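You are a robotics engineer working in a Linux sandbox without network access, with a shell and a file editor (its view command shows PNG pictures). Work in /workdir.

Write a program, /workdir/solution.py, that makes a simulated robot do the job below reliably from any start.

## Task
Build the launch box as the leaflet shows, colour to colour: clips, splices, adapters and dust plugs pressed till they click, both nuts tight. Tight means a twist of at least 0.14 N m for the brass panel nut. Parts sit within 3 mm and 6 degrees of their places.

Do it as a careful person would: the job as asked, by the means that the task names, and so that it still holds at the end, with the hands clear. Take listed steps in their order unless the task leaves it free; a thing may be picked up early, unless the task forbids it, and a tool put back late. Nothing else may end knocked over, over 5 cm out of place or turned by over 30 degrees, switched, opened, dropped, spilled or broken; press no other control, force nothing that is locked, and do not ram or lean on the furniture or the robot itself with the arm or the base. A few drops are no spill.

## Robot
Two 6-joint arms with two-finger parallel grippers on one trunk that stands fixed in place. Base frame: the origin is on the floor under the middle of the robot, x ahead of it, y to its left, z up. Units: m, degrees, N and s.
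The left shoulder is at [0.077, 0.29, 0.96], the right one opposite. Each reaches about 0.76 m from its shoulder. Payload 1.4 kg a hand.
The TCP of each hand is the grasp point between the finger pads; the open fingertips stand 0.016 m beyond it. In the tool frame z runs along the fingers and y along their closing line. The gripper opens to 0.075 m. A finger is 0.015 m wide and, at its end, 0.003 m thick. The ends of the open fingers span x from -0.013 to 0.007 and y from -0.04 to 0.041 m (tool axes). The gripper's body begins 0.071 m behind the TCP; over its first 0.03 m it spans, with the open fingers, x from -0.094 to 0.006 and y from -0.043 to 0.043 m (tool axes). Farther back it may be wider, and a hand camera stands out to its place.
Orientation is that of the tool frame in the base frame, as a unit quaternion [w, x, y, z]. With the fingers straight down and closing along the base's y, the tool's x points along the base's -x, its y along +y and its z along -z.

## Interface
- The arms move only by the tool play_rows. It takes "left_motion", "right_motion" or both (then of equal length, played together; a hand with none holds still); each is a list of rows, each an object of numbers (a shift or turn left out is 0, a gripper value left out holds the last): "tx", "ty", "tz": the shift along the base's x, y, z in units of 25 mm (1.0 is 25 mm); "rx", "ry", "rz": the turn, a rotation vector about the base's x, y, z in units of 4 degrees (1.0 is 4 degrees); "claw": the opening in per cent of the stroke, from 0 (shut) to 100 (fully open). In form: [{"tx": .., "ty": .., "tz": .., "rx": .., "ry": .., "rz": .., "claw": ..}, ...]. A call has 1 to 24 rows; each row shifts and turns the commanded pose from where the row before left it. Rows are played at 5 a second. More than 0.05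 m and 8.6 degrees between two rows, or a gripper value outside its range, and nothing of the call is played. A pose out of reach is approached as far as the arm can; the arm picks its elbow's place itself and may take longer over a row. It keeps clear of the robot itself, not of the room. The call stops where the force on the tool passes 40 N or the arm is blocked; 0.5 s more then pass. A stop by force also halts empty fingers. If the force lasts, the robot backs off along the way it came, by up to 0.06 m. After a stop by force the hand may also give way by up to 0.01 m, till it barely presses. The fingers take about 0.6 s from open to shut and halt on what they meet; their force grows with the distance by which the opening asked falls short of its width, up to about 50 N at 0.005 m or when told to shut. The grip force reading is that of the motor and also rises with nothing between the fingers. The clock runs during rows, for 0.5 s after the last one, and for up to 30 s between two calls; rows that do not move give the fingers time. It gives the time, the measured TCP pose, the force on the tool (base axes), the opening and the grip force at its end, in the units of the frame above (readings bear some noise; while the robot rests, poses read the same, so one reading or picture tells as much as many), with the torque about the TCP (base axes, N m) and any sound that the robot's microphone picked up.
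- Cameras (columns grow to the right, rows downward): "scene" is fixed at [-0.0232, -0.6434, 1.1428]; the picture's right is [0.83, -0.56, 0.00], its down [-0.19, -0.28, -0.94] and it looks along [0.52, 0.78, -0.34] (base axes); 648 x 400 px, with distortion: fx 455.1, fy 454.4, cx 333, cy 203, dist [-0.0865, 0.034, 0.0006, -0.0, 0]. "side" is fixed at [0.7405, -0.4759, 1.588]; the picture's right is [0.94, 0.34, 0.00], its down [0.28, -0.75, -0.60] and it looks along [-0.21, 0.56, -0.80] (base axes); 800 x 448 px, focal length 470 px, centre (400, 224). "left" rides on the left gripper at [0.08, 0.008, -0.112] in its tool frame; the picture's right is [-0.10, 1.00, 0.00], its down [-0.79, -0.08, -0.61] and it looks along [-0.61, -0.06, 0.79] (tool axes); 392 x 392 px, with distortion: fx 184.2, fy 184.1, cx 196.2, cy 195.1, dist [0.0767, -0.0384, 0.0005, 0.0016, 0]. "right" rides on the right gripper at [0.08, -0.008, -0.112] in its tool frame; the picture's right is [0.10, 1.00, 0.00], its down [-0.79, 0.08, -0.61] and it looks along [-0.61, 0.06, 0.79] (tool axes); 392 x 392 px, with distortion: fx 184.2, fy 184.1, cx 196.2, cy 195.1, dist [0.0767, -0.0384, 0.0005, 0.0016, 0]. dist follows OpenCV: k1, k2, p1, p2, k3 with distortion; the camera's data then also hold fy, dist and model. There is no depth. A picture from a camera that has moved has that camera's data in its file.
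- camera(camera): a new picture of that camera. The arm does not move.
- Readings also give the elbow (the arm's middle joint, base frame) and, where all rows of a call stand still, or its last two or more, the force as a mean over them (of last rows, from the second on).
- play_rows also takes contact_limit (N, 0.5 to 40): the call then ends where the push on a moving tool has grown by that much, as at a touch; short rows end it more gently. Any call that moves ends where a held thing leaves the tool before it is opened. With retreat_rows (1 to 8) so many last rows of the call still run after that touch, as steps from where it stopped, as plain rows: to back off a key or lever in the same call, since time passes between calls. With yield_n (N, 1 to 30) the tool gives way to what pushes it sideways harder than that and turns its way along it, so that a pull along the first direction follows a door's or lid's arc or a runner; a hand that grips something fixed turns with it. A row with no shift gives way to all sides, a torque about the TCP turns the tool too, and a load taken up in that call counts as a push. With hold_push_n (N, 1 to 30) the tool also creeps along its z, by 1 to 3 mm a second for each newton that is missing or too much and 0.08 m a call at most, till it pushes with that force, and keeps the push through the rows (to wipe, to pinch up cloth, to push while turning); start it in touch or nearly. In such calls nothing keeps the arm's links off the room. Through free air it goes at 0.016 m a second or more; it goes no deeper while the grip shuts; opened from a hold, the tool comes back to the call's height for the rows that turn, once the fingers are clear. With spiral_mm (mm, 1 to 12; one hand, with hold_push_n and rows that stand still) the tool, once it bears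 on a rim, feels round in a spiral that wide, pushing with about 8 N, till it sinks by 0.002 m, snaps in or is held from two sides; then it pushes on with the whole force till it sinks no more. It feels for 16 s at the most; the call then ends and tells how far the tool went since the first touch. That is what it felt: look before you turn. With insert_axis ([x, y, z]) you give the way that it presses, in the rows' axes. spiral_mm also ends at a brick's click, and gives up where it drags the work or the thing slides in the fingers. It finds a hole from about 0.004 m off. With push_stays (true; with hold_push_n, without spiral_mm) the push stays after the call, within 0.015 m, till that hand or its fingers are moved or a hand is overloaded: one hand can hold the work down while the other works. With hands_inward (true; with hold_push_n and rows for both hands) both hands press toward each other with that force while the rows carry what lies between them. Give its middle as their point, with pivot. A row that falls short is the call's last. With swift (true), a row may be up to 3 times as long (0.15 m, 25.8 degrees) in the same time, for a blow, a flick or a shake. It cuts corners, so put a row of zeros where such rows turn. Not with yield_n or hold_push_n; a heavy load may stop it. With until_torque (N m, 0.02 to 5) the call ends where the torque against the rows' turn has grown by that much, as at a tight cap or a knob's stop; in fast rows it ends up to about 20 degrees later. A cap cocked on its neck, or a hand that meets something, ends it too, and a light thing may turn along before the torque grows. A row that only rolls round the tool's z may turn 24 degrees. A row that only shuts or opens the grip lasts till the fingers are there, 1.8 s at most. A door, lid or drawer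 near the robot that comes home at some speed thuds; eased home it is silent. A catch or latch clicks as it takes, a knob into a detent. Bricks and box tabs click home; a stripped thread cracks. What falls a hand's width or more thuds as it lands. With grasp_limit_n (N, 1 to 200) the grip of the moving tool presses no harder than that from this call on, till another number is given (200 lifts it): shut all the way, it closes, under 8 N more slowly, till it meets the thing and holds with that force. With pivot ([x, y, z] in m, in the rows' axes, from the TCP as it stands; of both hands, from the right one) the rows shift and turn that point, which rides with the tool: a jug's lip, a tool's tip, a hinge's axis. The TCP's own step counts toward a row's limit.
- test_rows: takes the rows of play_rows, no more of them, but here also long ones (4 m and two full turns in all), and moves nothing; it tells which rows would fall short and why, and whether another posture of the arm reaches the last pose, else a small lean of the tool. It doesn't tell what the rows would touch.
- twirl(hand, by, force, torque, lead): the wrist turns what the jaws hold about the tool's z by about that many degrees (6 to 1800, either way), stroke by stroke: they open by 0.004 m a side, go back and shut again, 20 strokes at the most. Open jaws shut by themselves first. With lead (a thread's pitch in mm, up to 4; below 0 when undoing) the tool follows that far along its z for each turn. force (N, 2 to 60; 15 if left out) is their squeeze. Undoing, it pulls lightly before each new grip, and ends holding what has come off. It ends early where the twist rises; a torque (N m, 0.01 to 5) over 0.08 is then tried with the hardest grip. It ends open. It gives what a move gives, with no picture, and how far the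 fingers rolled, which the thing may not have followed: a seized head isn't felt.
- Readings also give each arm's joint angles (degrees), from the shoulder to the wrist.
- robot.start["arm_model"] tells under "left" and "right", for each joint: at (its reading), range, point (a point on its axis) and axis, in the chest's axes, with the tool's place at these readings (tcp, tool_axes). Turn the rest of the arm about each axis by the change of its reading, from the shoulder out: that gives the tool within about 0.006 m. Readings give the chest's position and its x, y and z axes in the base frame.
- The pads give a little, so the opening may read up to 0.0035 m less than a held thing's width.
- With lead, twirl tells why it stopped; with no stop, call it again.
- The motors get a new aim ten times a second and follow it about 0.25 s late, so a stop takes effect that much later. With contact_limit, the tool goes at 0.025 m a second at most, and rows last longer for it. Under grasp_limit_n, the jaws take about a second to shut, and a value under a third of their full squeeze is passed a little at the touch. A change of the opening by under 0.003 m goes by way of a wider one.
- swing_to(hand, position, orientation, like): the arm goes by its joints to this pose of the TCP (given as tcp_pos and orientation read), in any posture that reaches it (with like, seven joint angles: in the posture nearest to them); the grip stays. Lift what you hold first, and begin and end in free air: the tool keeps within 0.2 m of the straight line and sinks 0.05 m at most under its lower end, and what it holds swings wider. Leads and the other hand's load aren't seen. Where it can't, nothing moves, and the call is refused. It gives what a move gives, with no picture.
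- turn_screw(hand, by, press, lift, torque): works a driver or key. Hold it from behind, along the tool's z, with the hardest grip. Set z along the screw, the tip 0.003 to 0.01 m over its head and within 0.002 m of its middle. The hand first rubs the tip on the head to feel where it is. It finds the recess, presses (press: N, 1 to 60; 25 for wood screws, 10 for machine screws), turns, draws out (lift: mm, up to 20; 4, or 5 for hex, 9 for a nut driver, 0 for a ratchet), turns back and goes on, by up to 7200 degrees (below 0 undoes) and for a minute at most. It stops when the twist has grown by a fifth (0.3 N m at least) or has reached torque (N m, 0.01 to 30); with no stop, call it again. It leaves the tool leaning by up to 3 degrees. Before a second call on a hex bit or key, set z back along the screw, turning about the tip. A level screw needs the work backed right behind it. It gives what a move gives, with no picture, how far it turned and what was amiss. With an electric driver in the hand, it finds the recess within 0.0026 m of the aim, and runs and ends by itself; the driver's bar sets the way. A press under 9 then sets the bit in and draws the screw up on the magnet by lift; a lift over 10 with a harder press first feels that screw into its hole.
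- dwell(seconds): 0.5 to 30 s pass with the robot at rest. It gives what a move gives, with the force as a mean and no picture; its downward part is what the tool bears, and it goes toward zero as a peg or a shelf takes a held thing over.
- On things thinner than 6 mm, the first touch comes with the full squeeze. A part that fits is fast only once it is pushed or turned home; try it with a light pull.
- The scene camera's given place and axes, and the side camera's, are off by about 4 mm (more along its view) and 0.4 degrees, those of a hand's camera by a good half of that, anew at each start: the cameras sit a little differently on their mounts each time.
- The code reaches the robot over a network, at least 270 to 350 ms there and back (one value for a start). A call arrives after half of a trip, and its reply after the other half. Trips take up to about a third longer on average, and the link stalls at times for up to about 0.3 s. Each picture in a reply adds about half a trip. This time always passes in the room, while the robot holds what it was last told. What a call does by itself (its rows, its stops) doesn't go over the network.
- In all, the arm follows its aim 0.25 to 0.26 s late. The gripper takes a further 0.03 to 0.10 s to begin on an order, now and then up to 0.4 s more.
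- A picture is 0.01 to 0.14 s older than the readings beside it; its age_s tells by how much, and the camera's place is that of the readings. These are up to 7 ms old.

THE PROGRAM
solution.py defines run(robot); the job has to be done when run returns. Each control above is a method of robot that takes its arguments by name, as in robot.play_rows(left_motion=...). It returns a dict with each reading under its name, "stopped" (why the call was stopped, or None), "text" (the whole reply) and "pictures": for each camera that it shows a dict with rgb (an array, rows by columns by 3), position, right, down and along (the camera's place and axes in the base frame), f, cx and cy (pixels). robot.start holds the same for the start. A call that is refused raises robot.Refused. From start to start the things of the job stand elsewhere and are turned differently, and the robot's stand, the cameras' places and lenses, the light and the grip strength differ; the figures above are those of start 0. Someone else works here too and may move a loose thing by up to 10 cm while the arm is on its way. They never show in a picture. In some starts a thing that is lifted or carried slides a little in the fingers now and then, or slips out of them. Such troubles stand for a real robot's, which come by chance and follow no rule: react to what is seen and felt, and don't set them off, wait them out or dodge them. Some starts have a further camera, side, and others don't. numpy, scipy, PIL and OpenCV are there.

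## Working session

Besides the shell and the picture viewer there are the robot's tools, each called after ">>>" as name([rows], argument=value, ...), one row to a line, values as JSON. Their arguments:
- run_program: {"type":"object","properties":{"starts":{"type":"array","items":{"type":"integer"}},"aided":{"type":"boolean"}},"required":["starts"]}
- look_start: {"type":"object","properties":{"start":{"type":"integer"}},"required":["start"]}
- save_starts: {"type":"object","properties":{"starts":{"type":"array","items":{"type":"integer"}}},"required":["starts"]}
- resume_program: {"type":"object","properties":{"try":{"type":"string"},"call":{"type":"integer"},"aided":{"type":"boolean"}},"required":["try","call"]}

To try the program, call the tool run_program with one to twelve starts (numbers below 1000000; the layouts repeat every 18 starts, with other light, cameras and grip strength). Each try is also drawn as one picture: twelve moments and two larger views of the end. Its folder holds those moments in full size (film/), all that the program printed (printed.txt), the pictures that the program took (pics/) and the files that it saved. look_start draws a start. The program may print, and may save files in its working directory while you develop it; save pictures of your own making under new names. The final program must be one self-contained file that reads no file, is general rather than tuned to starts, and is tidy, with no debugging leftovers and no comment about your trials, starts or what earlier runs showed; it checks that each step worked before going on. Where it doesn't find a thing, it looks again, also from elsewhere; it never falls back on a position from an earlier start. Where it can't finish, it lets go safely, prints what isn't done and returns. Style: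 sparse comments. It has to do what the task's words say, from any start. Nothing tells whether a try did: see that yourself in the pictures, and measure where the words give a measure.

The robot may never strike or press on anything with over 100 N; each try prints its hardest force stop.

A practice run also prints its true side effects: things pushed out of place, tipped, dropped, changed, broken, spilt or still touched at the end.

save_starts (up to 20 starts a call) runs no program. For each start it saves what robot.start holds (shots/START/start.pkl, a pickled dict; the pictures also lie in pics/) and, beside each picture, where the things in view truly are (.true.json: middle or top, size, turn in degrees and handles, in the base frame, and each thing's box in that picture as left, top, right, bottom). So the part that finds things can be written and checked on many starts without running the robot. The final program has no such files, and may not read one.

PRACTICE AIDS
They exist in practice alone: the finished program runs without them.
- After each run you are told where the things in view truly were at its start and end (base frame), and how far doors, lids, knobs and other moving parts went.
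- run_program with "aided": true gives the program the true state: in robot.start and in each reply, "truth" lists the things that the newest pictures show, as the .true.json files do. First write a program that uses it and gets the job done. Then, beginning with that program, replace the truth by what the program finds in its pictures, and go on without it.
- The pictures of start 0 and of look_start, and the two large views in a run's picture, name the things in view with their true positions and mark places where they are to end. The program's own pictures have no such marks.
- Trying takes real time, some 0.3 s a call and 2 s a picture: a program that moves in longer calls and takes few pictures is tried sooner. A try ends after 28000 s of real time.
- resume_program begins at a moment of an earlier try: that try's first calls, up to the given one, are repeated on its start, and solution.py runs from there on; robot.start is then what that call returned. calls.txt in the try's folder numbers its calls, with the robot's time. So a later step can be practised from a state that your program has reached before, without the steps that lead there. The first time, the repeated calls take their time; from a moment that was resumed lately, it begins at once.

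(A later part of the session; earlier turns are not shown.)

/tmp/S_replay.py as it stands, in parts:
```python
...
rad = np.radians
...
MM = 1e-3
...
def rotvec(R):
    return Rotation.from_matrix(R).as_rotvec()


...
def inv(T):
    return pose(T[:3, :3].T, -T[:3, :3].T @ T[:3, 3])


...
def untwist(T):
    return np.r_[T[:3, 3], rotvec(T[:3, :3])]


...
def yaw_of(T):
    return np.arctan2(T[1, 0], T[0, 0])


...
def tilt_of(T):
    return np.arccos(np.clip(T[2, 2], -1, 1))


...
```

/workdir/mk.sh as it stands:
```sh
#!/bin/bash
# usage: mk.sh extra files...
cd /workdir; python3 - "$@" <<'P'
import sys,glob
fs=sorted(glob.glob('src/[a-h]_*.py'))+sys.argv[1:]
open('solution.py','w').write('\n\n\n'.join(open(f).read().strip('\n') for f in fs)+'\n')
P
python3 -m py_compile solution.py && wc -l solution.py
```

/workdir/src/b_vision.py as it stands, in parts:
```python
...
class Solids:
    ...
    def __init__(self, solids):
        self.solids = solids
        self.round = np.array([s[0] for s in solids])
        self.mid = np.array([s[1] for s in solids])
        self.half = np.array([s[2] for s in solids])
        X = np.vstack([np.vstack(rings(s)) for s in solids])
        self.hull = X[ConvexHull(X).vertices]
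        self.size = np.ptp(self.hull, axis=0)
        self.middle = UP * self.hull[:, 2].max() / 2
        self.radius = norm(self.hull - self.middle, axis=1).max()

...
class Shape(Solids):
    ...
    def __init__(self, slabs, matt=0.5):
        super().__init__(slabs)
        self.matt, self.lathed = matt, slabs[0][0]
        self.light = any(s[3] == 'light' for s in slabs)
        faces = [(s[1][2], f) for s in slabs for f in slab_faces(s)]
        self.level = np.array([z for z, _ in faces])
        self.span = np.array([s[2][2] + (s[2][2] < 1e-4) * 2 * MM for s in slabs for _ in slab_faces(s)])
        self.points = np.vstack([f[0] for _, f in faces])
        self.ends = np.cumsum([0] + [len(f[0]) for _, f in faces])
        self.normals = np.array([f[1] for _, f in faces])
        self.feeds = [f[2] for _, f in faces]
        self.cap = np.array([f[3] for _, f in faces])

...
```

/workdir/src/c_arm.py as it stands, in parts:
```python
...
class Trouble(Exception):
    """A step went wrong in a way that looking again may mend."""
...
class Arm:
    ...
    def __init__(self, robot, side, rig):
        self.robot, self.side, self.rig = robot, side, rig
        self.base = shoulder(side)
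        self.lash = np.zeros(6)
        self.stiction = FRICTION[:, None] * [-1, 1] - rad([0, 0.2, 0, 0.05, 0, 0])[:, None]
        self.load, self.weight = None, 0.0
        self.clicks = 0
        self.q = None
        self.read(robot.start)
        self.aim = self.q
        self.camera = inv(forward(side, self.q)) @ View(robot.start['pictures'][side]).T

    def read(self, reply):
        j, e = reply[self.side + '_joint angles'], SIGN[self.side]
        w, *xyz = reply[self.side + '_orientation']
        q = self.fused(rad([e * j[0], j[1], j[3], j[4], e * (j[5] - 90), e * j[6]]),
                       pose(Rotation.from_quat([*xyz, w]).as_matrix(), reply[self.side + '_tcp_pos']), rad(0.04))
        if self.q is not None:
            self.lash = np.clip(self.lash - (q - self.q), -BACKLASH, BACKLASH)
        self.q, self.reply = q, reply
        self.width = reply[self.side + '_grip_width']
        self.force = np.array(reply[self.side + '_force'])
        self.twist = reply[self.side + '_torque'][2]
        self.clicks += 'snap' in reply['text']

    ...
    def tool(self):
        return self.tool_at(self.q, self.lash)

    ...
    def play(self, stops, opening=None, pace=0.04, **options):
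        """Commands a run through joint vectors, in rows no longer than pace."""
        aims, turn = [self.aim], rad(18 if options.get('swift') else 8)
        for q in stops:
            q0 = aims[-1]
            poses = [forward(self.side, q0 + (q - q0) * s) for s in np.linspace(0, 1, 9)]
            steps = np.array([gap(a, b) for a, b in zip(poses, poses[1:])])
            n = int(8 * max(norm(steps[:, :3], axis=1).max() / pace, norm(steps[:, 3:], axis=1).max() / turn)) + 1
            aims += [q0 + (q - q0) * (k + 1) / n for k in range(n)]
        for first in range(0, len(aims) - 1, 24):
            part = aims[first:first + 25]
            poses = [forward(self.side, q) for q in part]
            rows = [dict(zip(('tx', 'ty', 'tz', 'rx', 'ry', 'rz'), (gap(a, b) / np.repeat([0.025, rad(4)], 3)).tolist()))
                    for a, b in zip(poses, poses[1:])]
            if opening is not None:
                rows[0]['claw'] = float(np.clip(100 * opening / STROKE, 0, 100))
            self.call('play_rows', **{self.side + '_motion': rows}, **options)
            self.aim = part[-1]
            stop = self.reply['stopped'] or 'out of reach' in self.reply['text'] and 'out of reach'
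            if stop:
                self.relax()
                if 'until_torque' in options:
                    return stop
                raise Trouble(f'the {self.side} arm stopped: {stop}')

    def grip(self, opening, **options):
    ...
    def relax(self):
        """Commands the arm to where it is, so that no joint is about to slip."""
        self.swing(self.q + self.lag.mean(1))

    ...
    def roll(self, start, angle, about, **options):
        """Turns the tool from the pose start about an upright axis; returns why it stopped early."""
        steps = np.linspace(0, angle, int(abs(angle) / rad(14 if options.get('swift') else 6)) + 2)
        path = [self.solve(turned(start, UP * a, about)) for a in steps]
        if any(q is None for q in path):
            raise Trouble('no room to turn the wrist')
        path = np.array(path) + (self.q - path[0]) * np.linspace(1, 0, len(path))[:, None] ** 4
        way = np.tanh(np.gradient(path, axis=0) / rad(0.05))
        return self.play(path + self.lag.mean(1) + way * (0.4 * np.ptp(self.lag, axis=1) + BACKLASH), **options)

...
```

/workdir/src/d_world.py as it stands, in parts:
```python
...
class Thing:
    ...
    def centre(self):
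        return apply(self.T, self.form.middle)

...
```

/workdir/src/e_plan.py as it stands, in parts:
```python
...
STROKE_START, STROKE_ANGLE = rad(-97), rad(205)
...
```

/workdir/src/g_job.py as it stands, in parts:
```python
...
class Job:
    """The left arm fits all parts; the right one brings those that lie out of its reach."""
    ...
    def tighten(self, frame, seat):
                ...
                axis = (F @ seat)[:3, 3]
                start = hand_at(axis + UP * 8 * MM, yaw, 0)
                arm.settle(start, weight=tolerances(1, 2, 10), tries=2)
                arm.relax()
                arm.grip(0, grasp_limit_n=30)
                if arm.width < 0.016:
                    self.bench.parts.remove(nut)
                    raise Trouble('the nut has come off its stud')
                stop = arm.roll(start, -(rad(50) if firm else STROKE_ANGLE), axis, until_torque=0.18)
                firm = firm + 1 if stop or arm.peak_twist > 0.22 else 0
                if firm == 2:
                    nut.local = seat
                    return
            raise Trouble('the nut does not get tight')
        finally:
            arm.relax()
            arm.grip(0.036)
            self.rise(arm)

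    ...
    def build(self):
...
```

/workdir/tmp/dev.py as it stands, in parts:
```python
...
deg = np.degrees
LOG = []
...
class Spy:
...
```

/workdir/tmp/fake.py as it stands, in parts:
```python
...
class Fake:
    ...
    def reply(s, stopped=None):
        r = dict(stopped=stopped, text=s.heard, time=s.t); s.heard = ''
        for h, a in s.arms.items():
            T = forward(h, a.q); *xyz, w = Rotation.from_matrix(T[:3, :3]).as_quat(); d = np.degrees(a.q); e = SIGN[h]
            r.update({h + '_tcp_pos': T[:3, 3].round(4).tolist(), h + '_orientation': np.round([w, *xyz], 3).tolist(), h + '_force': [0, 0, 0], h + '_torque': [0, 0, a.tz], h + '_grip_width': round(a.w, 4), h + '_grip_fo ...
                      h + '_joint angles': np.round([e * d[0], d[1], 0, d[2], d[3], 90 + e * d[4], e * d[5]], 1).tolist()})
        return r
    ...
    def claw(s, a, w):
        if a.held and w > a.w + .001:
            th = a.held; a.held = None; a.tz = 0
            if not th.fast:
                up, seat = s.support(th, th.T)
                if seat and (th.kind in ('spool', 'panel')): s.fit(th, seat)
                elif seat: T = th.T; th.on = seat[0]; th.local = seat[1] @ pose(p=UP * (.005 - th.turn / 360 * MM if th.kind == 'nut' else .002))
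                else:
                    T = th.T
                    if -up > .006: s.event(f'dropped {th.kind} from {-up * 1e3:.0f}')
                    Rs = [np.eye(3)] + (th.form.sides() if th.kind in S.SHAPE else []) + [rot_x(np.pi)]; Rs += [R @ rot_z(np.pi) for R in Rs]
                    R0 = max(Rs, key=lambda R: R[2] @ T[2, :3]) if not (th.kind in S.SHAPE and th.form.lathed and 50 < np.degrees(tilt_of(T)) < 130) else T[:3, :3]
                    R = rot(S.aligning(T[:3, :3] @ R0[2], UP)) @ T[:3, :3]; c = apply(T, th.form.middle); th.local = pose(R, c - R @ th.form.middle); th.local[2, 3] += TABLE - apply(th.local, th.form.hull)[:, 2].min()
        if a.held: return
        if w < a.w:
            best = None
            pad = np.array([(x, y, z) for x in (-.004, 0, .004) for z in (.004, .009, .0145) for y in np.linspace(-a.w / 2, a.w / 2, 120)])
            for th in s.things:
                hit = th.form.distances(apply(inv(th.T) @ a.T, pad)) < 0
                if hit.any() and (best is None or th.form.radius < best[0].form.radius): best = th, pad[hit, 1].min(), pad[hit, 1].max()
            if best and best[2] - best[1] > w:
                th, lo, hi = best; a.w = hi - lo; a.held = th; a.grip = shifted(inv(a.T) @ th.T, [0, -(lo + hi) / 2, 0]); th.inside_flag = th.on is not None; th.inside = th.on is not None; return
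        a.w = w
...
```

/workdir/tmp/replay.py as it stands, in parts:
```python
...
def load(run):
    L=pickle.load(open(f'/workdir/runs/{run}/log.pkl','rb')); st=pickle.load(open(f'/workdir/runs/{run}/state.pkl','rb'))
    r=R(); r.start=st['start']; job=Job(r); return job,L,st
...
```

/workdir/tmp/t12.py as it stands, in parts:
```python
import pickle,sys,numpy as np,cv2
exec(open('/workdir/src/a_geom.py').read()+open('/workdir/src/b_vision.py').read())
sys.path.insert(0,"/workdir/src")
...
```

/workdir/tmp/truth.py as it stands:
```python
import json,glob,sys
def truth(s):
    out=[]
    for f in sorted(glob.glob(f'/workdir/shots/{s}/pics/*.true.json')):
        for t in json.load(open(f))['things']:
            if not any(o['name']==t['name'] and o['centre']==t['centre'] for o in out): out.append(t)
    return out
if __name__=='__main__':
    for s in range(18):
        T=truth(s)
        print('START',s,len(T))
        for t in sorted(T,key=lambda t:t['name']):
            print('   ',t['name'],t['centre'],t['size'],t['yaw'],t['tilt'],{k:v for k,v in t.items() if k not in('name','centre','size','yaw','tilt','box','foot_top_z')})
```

```bash
cd /workdir; python3 - <<'P'
import re
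def sub(f,a,b,n=1):
    s=open(f).read(); assert s.count(a)>=1,(f,a); open(f,'w').write(s.replace(a,b) if n==0 else s.replace(a,b,n))
sub('src/b_vision.py',"        self.round = np.array([s[0] for s in solids])\n","        self.round = np.array([s[0] for s in solids])\n        self.lathed = self.round[0]\n")
sub('src/b_vision.py',"self.matt, self.lathed = matt, slabs[0][0]","self.matt = matt")
sub('src/c_arm.py',"self.load, self.weight = None, 0.0\n","self.load, self.weight, self.held_width = None, 0.0, 0.0\n")
sub('src/c_arm.py',"        self.twist = reply[self.side + '_torque'][2]\n","")
sub('src/c_arm.py','''        """Commands a run through joint vectors, in rows no longer than pace."""''','''        """Commands a run through joint vectors, in rows no longer than pace; returns the last reply."""''')
sub('src/c_arm.py','''            self.aim = part[-1]
            stop = self.reply['stopped'] or 'out of reach' in self.reply['text'] and 'out of reach'
            if stop:
                self.relax()
                if 'until_torque' in options:
                    return stop
                raise Trouble(f'the {self.side} arm stopped: {stop}')
''','''            self.aim, reply = part[-1], self.reply
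            stop = reply['stopped'] or 'out of reach' in reply['text'] and 'out of reach'
            if stop:
                self.relax()
                if 'until_torque' in options:
                    break
                raise Trouble(f'the {self.side} arm stopped: {stop}')
        return reply
''')
sub('src/c_arm.py','about an upright axis; returns why it stopped early."""','about an upright axis."""')
sub('src/g_job.py','''                stop = arm.roll(start, -(rad(50) if firm else STROKE_ANGLE), axis, until_torque=0.18)
                firm = firm + 1 if stop or arm.peak_twist > 0.22 else 0
''','''                reply = arm.roll(start, -(rad(50) if firm else STROKE_ANGLE), axis, until_torque=0.18)
                firm = firm + 1 if reply['stopped'] or abs(reply['left_torque'][2]) > 0.22 else 0
''')
P
cat > tmp/w.py <<'P'
# ---- development run
import functools
def brief(t):
    if t is None or t.local is None: return '-'
    return '%s/%s(%.0f,%.0f,%.1f y%.0f t%.0f)' % (t.kind, t.hue, *(t.centre[:2] * 1e3), t.lift * 1e3, deg(yaw_of(t.T)), deg(tilt_of(t.T)))
DEPTH = [0]
def traced(name):
    f = getattr(Job, name)
    @functools.wraps(f)
    def g(job, *a, **k):
        r = job.left.robot; t0 = time.process_time()
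        args = ' '.join(x.name if isinstance(x, Step) else brief(x) if isinstance(x, Thing) else x.side if isinstance(x, Arm) else 'G(c%.1f p%.0f o%.0f)' % (x.cost, deg(np.arccos(-x.tool[2, 2])), x.opening * 1e3) if isinstance(x, Grasp) else '' for x in a)
        print('%5.0f #%d %s%s %s' % (r.t, r.n, ' ' * DEPTH[0], name, args)); DEPTH[0] += 1
        if name == 'do':
            r.tag = a[0].name; save(job, 'st_%d' % r.n)
        try: out = f(job, *a, **k)
        finally: DEPTH[0] -= 1
        if name == 'inspect': print('         ', ' ' * DEPTH[0], '->', out, brief(a[0]))
        if name == 'take': print('         ', ' ' * DEPTH[0], '-> width %.1f' % (a[0].width * 1e3), 'grip', untwist(inv(a[2].grip) @ a[1].local) / np.repeat([MM, rad(1)], 3))
        if name == 'survey': print('  case', brief(job.bench.case), 'panel', brief(job.bench.panel), '\n  ', ' '.join(brief(p) for p in job.bench.parts + job.bench.fixtures))
        return out
    setattr(Job, name, g)
for n in 'survey search bring_case locate inspect take set_down shift clear fit tighten recover do'.split(): traced(n)
def save(job, name):
    r = job.left.robot
    for a in (job.left, job.right): a.robot = None
    try: pickle.dump(job, open(name + '.pkl', 'wb'))
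    except Exception as e: print('save failed', e)
    for a in (job.left, job.right): a.robot = r
def touched(job, step, aim, mouth, touches, sunk):
    arm = job.left; D = inv(mouth) @ touches[-1] @ arm.load.local
    print('         touch %d aim' % len(touches), (aim - mouth)[:2, 3] / MM, 'at', D[:2, 3] / MM, 'rot', deg(rotvec(D[:3, :3])), 'sunk %.1f' % (sunk / MM), 'F', arm.force, 'J6 %.0f' % deg(arm.q[5]), 'yaw %.0f' % deg(yaw_of(touches[-1])))
Job.touched = touched
def run(robot):
    r = Spy(robot); job = Job(r)
    try: job.build()
    except Exception: print(traceback.format_exc())
    finally:
        print('END t %.0f calls %d cpu %.0f pics %d' % (r.t, r.n, time.process_time(), len(LOG)))
        if 'fake' not in os.getcwd(): pickle.dump(LOG, open('log.pkl', 'wb'))
P
./mk.sh tmp/dev.py tmp/w.py; export OMP_NUM_THREADS=1 OPENBLAS_NUM_THREADS=1; timeout 550 python3 tmp/fake.py 2 2>&1 | head -120
```

```text
2285 solution.py
    0 #0 survey 
  case case/None(552,68,0.0 y2 t0) panel panel/None(538,311,0.0 y-94 t0) 
   spool/3(405,229,0.4 y0 t0) clip/1(396,37,-0.3 y0 t0) spool/2(391,120,2.9 y0 t0) nut/3(615,-100,2.1 y0 t0) splice/7(531,-56,-4.4 y0 t0) clip/1(327,109,-0.6 y0 t0) adapter/5(532,-118,0.5 y0 t0) nut/3(407,-189,1.7 y0 t0) plug/4(428,-142,-0.4 y0 t0) adapter/3(365,-246,1.4 y0 t0) plug/5(471,-211,1.0 y0 t0) plug/6(636,-220,0.8 y0 t0) adapter/4(504,-398,1.7 y0 t0) adapter/6(391,-320,-0.3 y0 t0) splice/7(433,-40,-24.3 y0 t0) plug/3(394,-367,1.9 y0 t0) tray/None(556,-293,0.0 y76 t0)
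  143 #82 bring_case 
  143 #82  locate case/None(552,68,0.0 y2 t0)
  156 #86  shift case/None(553,70,0.0 y2 t0)
  156 #86   clear place/None(388,502,0.0 y89 t0) case/None(553,70,0.0 y2 t0)
  156 #86   take left case/None(553,70,0.0 y2 t0) G(c0.6 p20 o19)
             -> width 2.9 grip [-0.73 -0.27  0.52 -0.1  -0.03 -0.03]
  170 #96   set_down left 
   [fake] 189 dropped case from 7
  190 #107  locate case/None(394,507,0.0 y89 t0)
  207 #119 do yellow spool
  207 #119  inspect spool/3(405,229,0.4 y0 t0)
            -> True spool/3(407,228,0.0 y-3 t0)
  213 #123  take left spool/3(407,228,0.0 y-3 t0) G(c4.6 p0 o72)
Trying again: the fingers have missed the spool.
  223 #130 recover 
  227 #133 do yellow spool
  227 #133  inspect spool/3(407,228,-0.0 y-3 t0)
            -> True spool/3(407,227,0.0 y-0 t0)
  232 #137  take left spool/3(407,227,0.0 y-0 t0) G(c4.7 p0 o72)
Trying again: the fingers have missed the spool.
  242 #144 recover 
  246 #147 do yellow spool
  246 #147  inspect spool/3(407,228,-0.0 y-0 t0)
            -> True spool/3(406,227,0.0 y-1 t0)
  251 #151  take left spool/3(406,227,0.0 y-1 t0) G(c4.8 p0 o72)
Trying again: the fingers have missed the spool.
  261 #158 recover 
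  265 #161 do yellow spool
  265 #161  inspect spool/3(406,225,-0.0 y-1 t0)
            -> True spool/3(406,226,0.0 y4 t0)
  270 #165  take left spool/3(406,226,0.0 y4 t0) G(c4.0 p0 o72)
            -> width 52.6 grip [-1.17 -0.24  0.4  -0.15 -1.07 -0.04]
  283 #174  fit yellow spool
         touch 1 aim [0. 0.] at [-0.45  1.84] rot [-0.05  0.01  0.19] sunk -0.5 F [0 0 0] J6 86 yaw 24
         touch 2 aim [0. 0.] at [-3.71 -2.72] rot [-0.26  1.16 -0.08] sunk 7.1 F [0 0 0] J6 86 yaw 23
   [fake] 304 fitted yellow spool
  306 #191 do orange spool
  306 #191  inspect spool/2(391,120,2.6 y0 t0)
            -> True spool/2(391,121,0.0 y-2 t0)
  312 #195  take left spool/2(391,121,0.0 y-2 t0) G(c4.5 p0 o72)
Trying again: the fingers have missed the spool.
  322 #202 recover 
  326 #205 do orange spool
  326 #205  inspect spool/2(392,121,-0.0 y-2 t0)
            -> True spool/2(391,121,0.0 y-5 t0)
  331 #209  take left spool/2(391,121,0.0 y-5 t0) G(c5.0 p0 o72)
Trying again: the fingers have missed the spool.
  342 #216 recover 
  346 #219 do orange spool
  346 #219  inspect spool/2(391,118,-0.0 y-5 t0)
            -> True spool/2(391,119,0.0 y5 t0)
  351 #223  take left spool/2(391,119,0.0 y5 t0) G(c5.1 p0 o72)
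Trying again: the fingers have missed the spool.
  360 #230 recover 
  364 #233 do orange spool
  364 #233  inspect spool/2(391,118,0.0 y5 t0)
            -> True spool/2(391,118,0.0 y4 t0)
  369 #237  take left spool/2(391,118,0.0 y4 t0) G(c5.0 p0 o72)
Trying again: the fingers have missed the spool.
  379 #244 recover 
  383 #247 do orange spool
  383 #247  inspect spool/2(391,118,0.0 y4 t0)
            -> True spool/2(391,120,0.0 y-5 t0)
  388 #251  take left spool/2(391,120,0.0 y-5 t0) G(c5.1 p0 o72)
Trying again: the fingers have missed the spool.
  397 #258 recover 
  401 #261 do orange spool
  401 #261  inspect spool/2(392,120,-0.0 y-5 t0)
            -> True spool/2(392,120,0.0 y-3 t0)
  406 #265  take left spool/2(392,120,0.0 y-3 t0) G(c4.7 p0 o72)
Trying again: the fingers have missed the spool.
  418 #273 recover 
  422 #276 do orange spool
  422 #276  inspect spool/2(391,117,-0.1 y-3 t0)
            -> True spool/2(391,118,0.0 y2 t0)
  427 #280  take left spool/2(391,118,0.0 y2 t0) G(c4.7 p0 o72)
Trying again: the fingers have missed the spool.
  439 #287 recover 
  443 #290 do orange spool
  443 #290  inspect spool/2(393,120,-0.1 y2 t0)
            -> True spool/2(392,120,0.0 y-1 t0)
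  447 #294  take left spool/2(392,120,0.0 y-1 t0) G(c4.7 p0 o72)
Giving up: the fingers have missed the spool.
Not done: orange spool, clip on the yellow spool, clip on the orange spool, splice 1, splice 2, panel, nut 1, nut 2, blue adapter, green adapter, beige adapter, teal adapter, blue dust plug, green dust plug, beige dust plug, teal dust plug
END t 467 calls 304 cpu 33 pics 104
FAKE 2 sim 467 real 36 pics 104 fitted 1 tight [False, False] hits ['dropped case from 7']
```

```bash
cd /workdir; sed -i 's/for z in (.004, .009, .0145) for y/for z in np.arange(.0015, .015, .0016) for y/' tmp/fake.py; export OMP_NUM_THREADS=1 OPENBLAS_NUM_THREADS=1; timeout 550 python3 tmp/fake.py 2 > /tmp/f2.txt 2>&1; grep -v -e '-> True' /tmp/f2.txt | cut -c1-150 | sed -n '13,130p'; tail -3 /tmp/f2.txt
```

```text
  207 #119 do yellow spool
  207 #119  inspect spool/3(405,229,0.4 y0 t0)
  213 #123  take left spool/3(407,228,0.0 y-3 t0) G(c4.6 p0 o72)
            -> width 55.1 grip [ 0.45 -0.12  0.45 -0.05 -0.11  0.01]
  225 #132  fit yellow spool
         touch 1 aim [0. 0.] at [-1.45 -4.56] rot [-1.38  0.26 -0.12] sunk 7.6 F [0 0 0] J6 78 yaw 31
   [fake] 242 fitted yellow spool
  243 #145 do orange spool
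  243 #145  inspect spool/2(391,120,2.4 y0 t0)
  250 #149  take left spool/2(391,121,0.0 y-6 t0) G(c4.9 p0 o72)
            -> width 55.1 grip [-0.09  0.14 -0.06 -0.3  -0.66 -0.04]
  262 #158  fit orange spool
         touch 1 aim [0. 0.] at [-3.25 -1.45] rot [-0.58  1.05 -0.09] sunk 6.5 F [0 0 0] J6 89 yaw 33
   [fake] 283 fitted orange spool
  284 #172 do clip on the yellow spool
  284 #172  inspect clip/1(327,110,0.0 y-4 t0)
  292 #176  take left clip/1(327,110,0.0 y-11 t0) G(c3.5 p0 o40)
            -> width 23.4 grip [-0.89  0.12 -0.62 -0.05  0.18  0.01]
  303 #185  fit clip on the yellow spool
         touch 1 aim [0. 0.] at [0.17 0.56] rot [0.22 0.05 0.03] sunk -0.9 F [0 0 0] J6 84 yaw 25
         touch 2 aim [0.  0.5] at [ 1.58 -1.05] rot [ 0.66  0.01 -0.28] sunk -0.2 F [0 0 0] J6 84 yaw 25
         touch 3 aim [0.  0.5] at [ 1.64 -1.31] rot [ 0.91 -0.3  -0.07] sunk -0.2 F [0 0 0] J6 84 yaw 25
         touch 4 aim [0.  0.5] at [ 1.46 -1.24] rot [ 0.64 -0.17  0.21] sunk -0.1 F [0 0 0] J6 84 yaw 25
   [fake] 354 hand in launch case
         touch 5 aim [0.25 0.5 ] at [ 1.75 -0.94] rot [ 0.62 -0.01 -0.82] sunk -0.1 F [0 0 0] J6 85 yaw 24
         touch 6 aim [0.25 0.5 ] at [-2.58  0.62] rot [ 0.58 -0.05 -0.01] sunk -0.1 F [0 0 0] J6 85 yaw 25
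         touch 7 aim [0.25 0.5 ] at [ 1.35 -0.74] rot [ 0.57 -0.04 -0.77] sunk -0.2 F [0 0 0] J6 85 yaw 24
Trying again: the case is not where it was.
  377 #238 recover 
  380 #240  set_down left 
  397 #250 do clip on the yellow spool
  397 #250  inspect clip/1(425,164,0.0 y70 t0)
  401 #254  take left clip/1(425,162,0.0 y-2 t0) G(c3.4 p0 o40)
            -> width 23.4 grip [-0.46  2.23 -0.93  0.23  0.06  0.1 ]
  418 #265  fit clip on the yellow spool
         touch 1 aim [0. 0.] at [ 0.61 -2.03] rot [-0.07 -0.17 -0.04] sunk -0.6 F [0 0 0] J6 78 yaw 31
         touch 2 aim [0. 0.] at [ 0.41 -2.06] rot [-0.01 -0.74 -0.56] sunk -0.2 F [0 0 0] J6 79 yaw 30
         touch 3 aim [0. 0.] at [ 0.17 -1.93] rot [ 0.04 -1.15  0.14] sunk -0.1 F [0 0 0] J6 78 yaw 31
         touch 4 aim [0. 0.] at [-0.06  0.09] rot [-0.05  0.05  0.31] sunk -0.0 F [0 0 0] J6 78 yaw 31
   [fake] 476 hand in yellow spool
   [fake] 476 hand in launch case
   [fake] 476 hand in yellow spool
         touch 5 aim [ 0.25 -0.5 ] at [-2.98  0.04] rot [-0.06  0.63 -0.13] sunk 6.1 F [0 0 0] J6 79 yaw 31
   [fake] 484 fitted red clip
  ! 309 play_rows None ['heard: snap']
   [fake] 488 hand in red clip
  490 #313 do clip on the orange spool
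  490 #313  inspect clip/1(396,37,-0.6 y0 t0)
  499 #317  take left clip/1(397,38,0.0 y-11 t0) G(c2.8 p0 o40)
            -> width 23.4 grip [-0.28  0.02  0.68 -0.06 -0.15  0.07]
  514 #327  fit clip on the orange spool
         touch 1 aim [0. 0.] at [-0.25 -0.33] rot [0.02 0.16 0.28] sunk -0.5 F [0 0 0] J6 -74 yaw -152
   [fake] 536 hand in launch case
         touch 2 aim [-0.5  0. ] at [ 0.41 -2.03] rot [-0.16  0.56 -0.08] sunk -0.3 F [0 0 0] J6 -73 yaw -152
         touch 3 aim [-0.5  0. ] at [ 0.65 -2.2 ] rot [-0.14  0.82 -0.53] sunk -0.3 F [0 0 0] J6 -73 yaw -153
         touch 4 aim [-0.5  0. ] at [ 0.2  -2.04] rot [-0.19  1.19  0.3 ] sunk -0.2 F [0 0 0] J6 -73 yaw -152
         touch 5 aim [-0.5  0. ] at [ 0.46 -2.12] rot [ 0.07 -0.09  0.47] sunk -0.2 F [0 0 0] J6 -74 yaw -152
         touch 6 aim [-0.5  0. ] at [0.16 2.53] rot [-0.13 -0.15 -0.04] sunk -0.3 F [0 0 0] J6 -74 yaw -152
         touch 7 aim [-0.5  0. ] at [ 0.24 -2.  ] rot [ 0.06 -0.09  0.6 ] sunk -0.2 F [0 0 0] J6 -74 yaw -152
         touch 8 aim [-0.5  0. ] at [0.27 2.97] rot [-0.04 -0.14 -0.23] sunk -0.2 F [0 0 0] J6 -74 yaw -152
         touch 9 aim [-0.5  0. ] at [ 0.24 -1.84] rot [ 0.01 -0.06  0.5 ] sunk -0.2 F [0 0 0] J6 -74 yaw -152
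         touch 10 aim [-0.5  0. ] at [0.28 2.66] rot [-0.04 -0.18 -0.19] sunk -0.2 F [0 0 0] J6 -74 yaw -152
         touch 11 aim [-0.5  0. ] at [ 0.29 -1.86] rot [-0.07 -0.14  0.64] sunk -0.3 F [0 0 0] J6 -74 yaw -151
         touch 12 aim [-0.5  0. ] at [0.34 2.85] rot [-0.12 -0.17 -0.23] sunk -0.3 F [0 0 0] J6 -74 yaw -152
         touch 13 aim [-0.5  0. ] at [ 0.23 -1.97] rot [-0.03 -0.11  0.57] sunk -0.2 F [0 0 0] J6 -74 yaw -152
         touch 14 aim [-0.5  0. ] at [0.32 2.75] rot [-0.05 -0.16 -0.23] sunk -0.3 F [0 0 0] J6 -74 yaw -152
Trying again: the clip does not go in.
  626 #407 recover 
  628 #409  set_down left 
  648 #420 do clip on the orange spool
  648 #420  inspect clip/1(421,157,0.0 y141 t0)
  652 #424  take left clip/1(421,155,0.0 y10 t0) G(c2.7 p0 o40)
            -> width 23.4 grip [-0.21  0.28  0.31  0.1  -0.04  0.05]
  667 #434  fit clip on the orange spool
         touch 1 aim [0. 0.] at [-0.16 -0.11] rot [0.16 0.15 0.68] sunk -0.3 F [0 0 0] J6 -74 yaw -152
         touch 2 aim [-0.5  0. ] at [ 0.68 -1.78] rot [0.07 0.52 0.96] sunk -0.2 F [0 0 0] J6 -74 yaw -151
         touch 3 aim [-0.75  0.  ] at [ 1.33 -1.35] rot [-0.08  0.78 -0.75] sunk -0.2 F [0 0 0] J6 -72 yaw -153
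         touch 4 aim [-0.75  0.  ] at [ 1.05 -1.53] rot [-0.18  0.91 -0.39] sunk -0.2 F [0 0 0] J6 -72 yaw -153
         touch 5 aim [-0.75  0.  ] at [ 0.9  -1.56] rot [-0.19  1.17 -0.19] sunk -0.2 F [0 0 0] J6 -73 yaw -153
         touch 6 aim [-0.75  0.  ] at [-0.24  3.17] rot [-0.27  1.08 -0.55] sunk -0.2 F [0 0 0] J6 -73 yaw -153
         touch 7 aim [-0.75  0.  ] at [ 0.82 -1.59] rot [-0.25  1.07  0.07] sunk -0.3 F [0 0 0] J6 -73 yaw -152
         touch 8 aim [-0.75  0.  ] at [-0.2  2.9] rot [-0.19  1.17 -0.4 ] sunk -0.2 F [0 0 0] J6 -73 yaw -153
         touch 9 aim [-0.75  0.  ] at [ 0.75 -1.73] rot [-0.27  1.18  0.13] sunk -0.2 F [0 0 0] J6 -73 yaw -152
         touch 10 aim [-0.75  0.  ] at [-0.19  3.11] rot [-0.25  1.12 -0.49] sunk -0.3 F [0 0 0] J6 -73 yaw -153
         touch 11 aim [-0.75  0.  ] at [ 0.68 -1.76] rot [-0.19  1.25  0.13] sunk -0.1 F [0 0 0] J6 -73 yaw -152
         touch 12 aim [-0.75  0.  ] at [-0.02  3.  ] rot [-0.23  1.05 -0.68] sunk -0.2 F [0 0 0] J6 -73 yaw -153
         touch 13 aim [-0.75  0.  ] at [ 0.61 -1.62] rot [-0.24  1.06  0.31] sunk -0.3 F [0 0 0] J6 -73 yaw -152
         touch 14 aim [-0.75  0.  ] at [-0.11  2.83] rot [-0.13  1.22 -0.59] sunk -0.1 F [0 0 0] J6 -73 yaw -153
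Trying again: the clip does not go in.
  781 #516 recover 
  784 #518  set_down left 
  804 #529 do clip on the orange spool
  804 #529  inspect clip/1(364,62,0.0 y105 t0)
  809 #533  take left clip/1(363,60,0.0 y3 t0) G(c2.7 p0 o40)
            -> width 23.4 grip [-0.2  -0.1   0.6  -0.15 -0.16  0.2 ]
  828 #546  fit clip on the orange spool
         touch 1 aim [0. 0.] at [-0.18 -0.1 ] rot [-0.22  0.07 -0.18] sunk -0.5 F [0 0 0] J6 -74 yaw -152
         touch 2 aim [-0.5  0. ] at [3.35 0.71] rot [ 0.07 -0.52 -0.07] sunk 5.8 F [0 0 0] J6 -74 yaw -151
   [fake] 861 fitted red clip
  ! 565 play_rows None ['heard: snap']
   [fake] 865 hand in red clip
  866 #569 do splice 1
  866 #569  inspect splice/7(531,-55,-3.9 y0 t0)
            -> False splice/7(531,-55,-4.3 y0 t0)
  877 #574  search 
  985 #629  inspect splice/7(531,-56,-5.1 y0 t0)
            -> False splice/7(531,-55,-5.9 y0 t0)
  990 #633  search 
 1096 #688  inspect splice/7(529,-57,-5.0 y0 t0)
            -> False splice/7(529,-55,-6.9 y0 t0)
 1102 #692  inspect splice/7(430,-51,-11.3 y0 t0)
            -> False splice/7(430,-47,-13.6 y0 t0)
Trying again: no loose splice of that colour is to be seen.
 1119 #698 recover 
 1124 #701 do splice 1
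 1124 #701  search 
 1223 #756  inspect splice/7(532,-55,-5.5 y0 t0)
 1229 #760  shift splice/7(534,-51,0.0 y-162 t89)
Not done: splice 1, splice 2, panel, nut 1, nut 2, blue adapter, green adapter, beige adapter, teal adapter, blue dust plug, green dust plug, beige dust plug, teal dust plug
END t 2747 calls 1541 cpu 148 pics 609
FAKE 2 sim 2747 real 154 pics 609 fitted 4 tight [False, False] hits ['dropped case from 7', 'hand in launch case', 'hand in red clip', 'hand in yellow spool']
```

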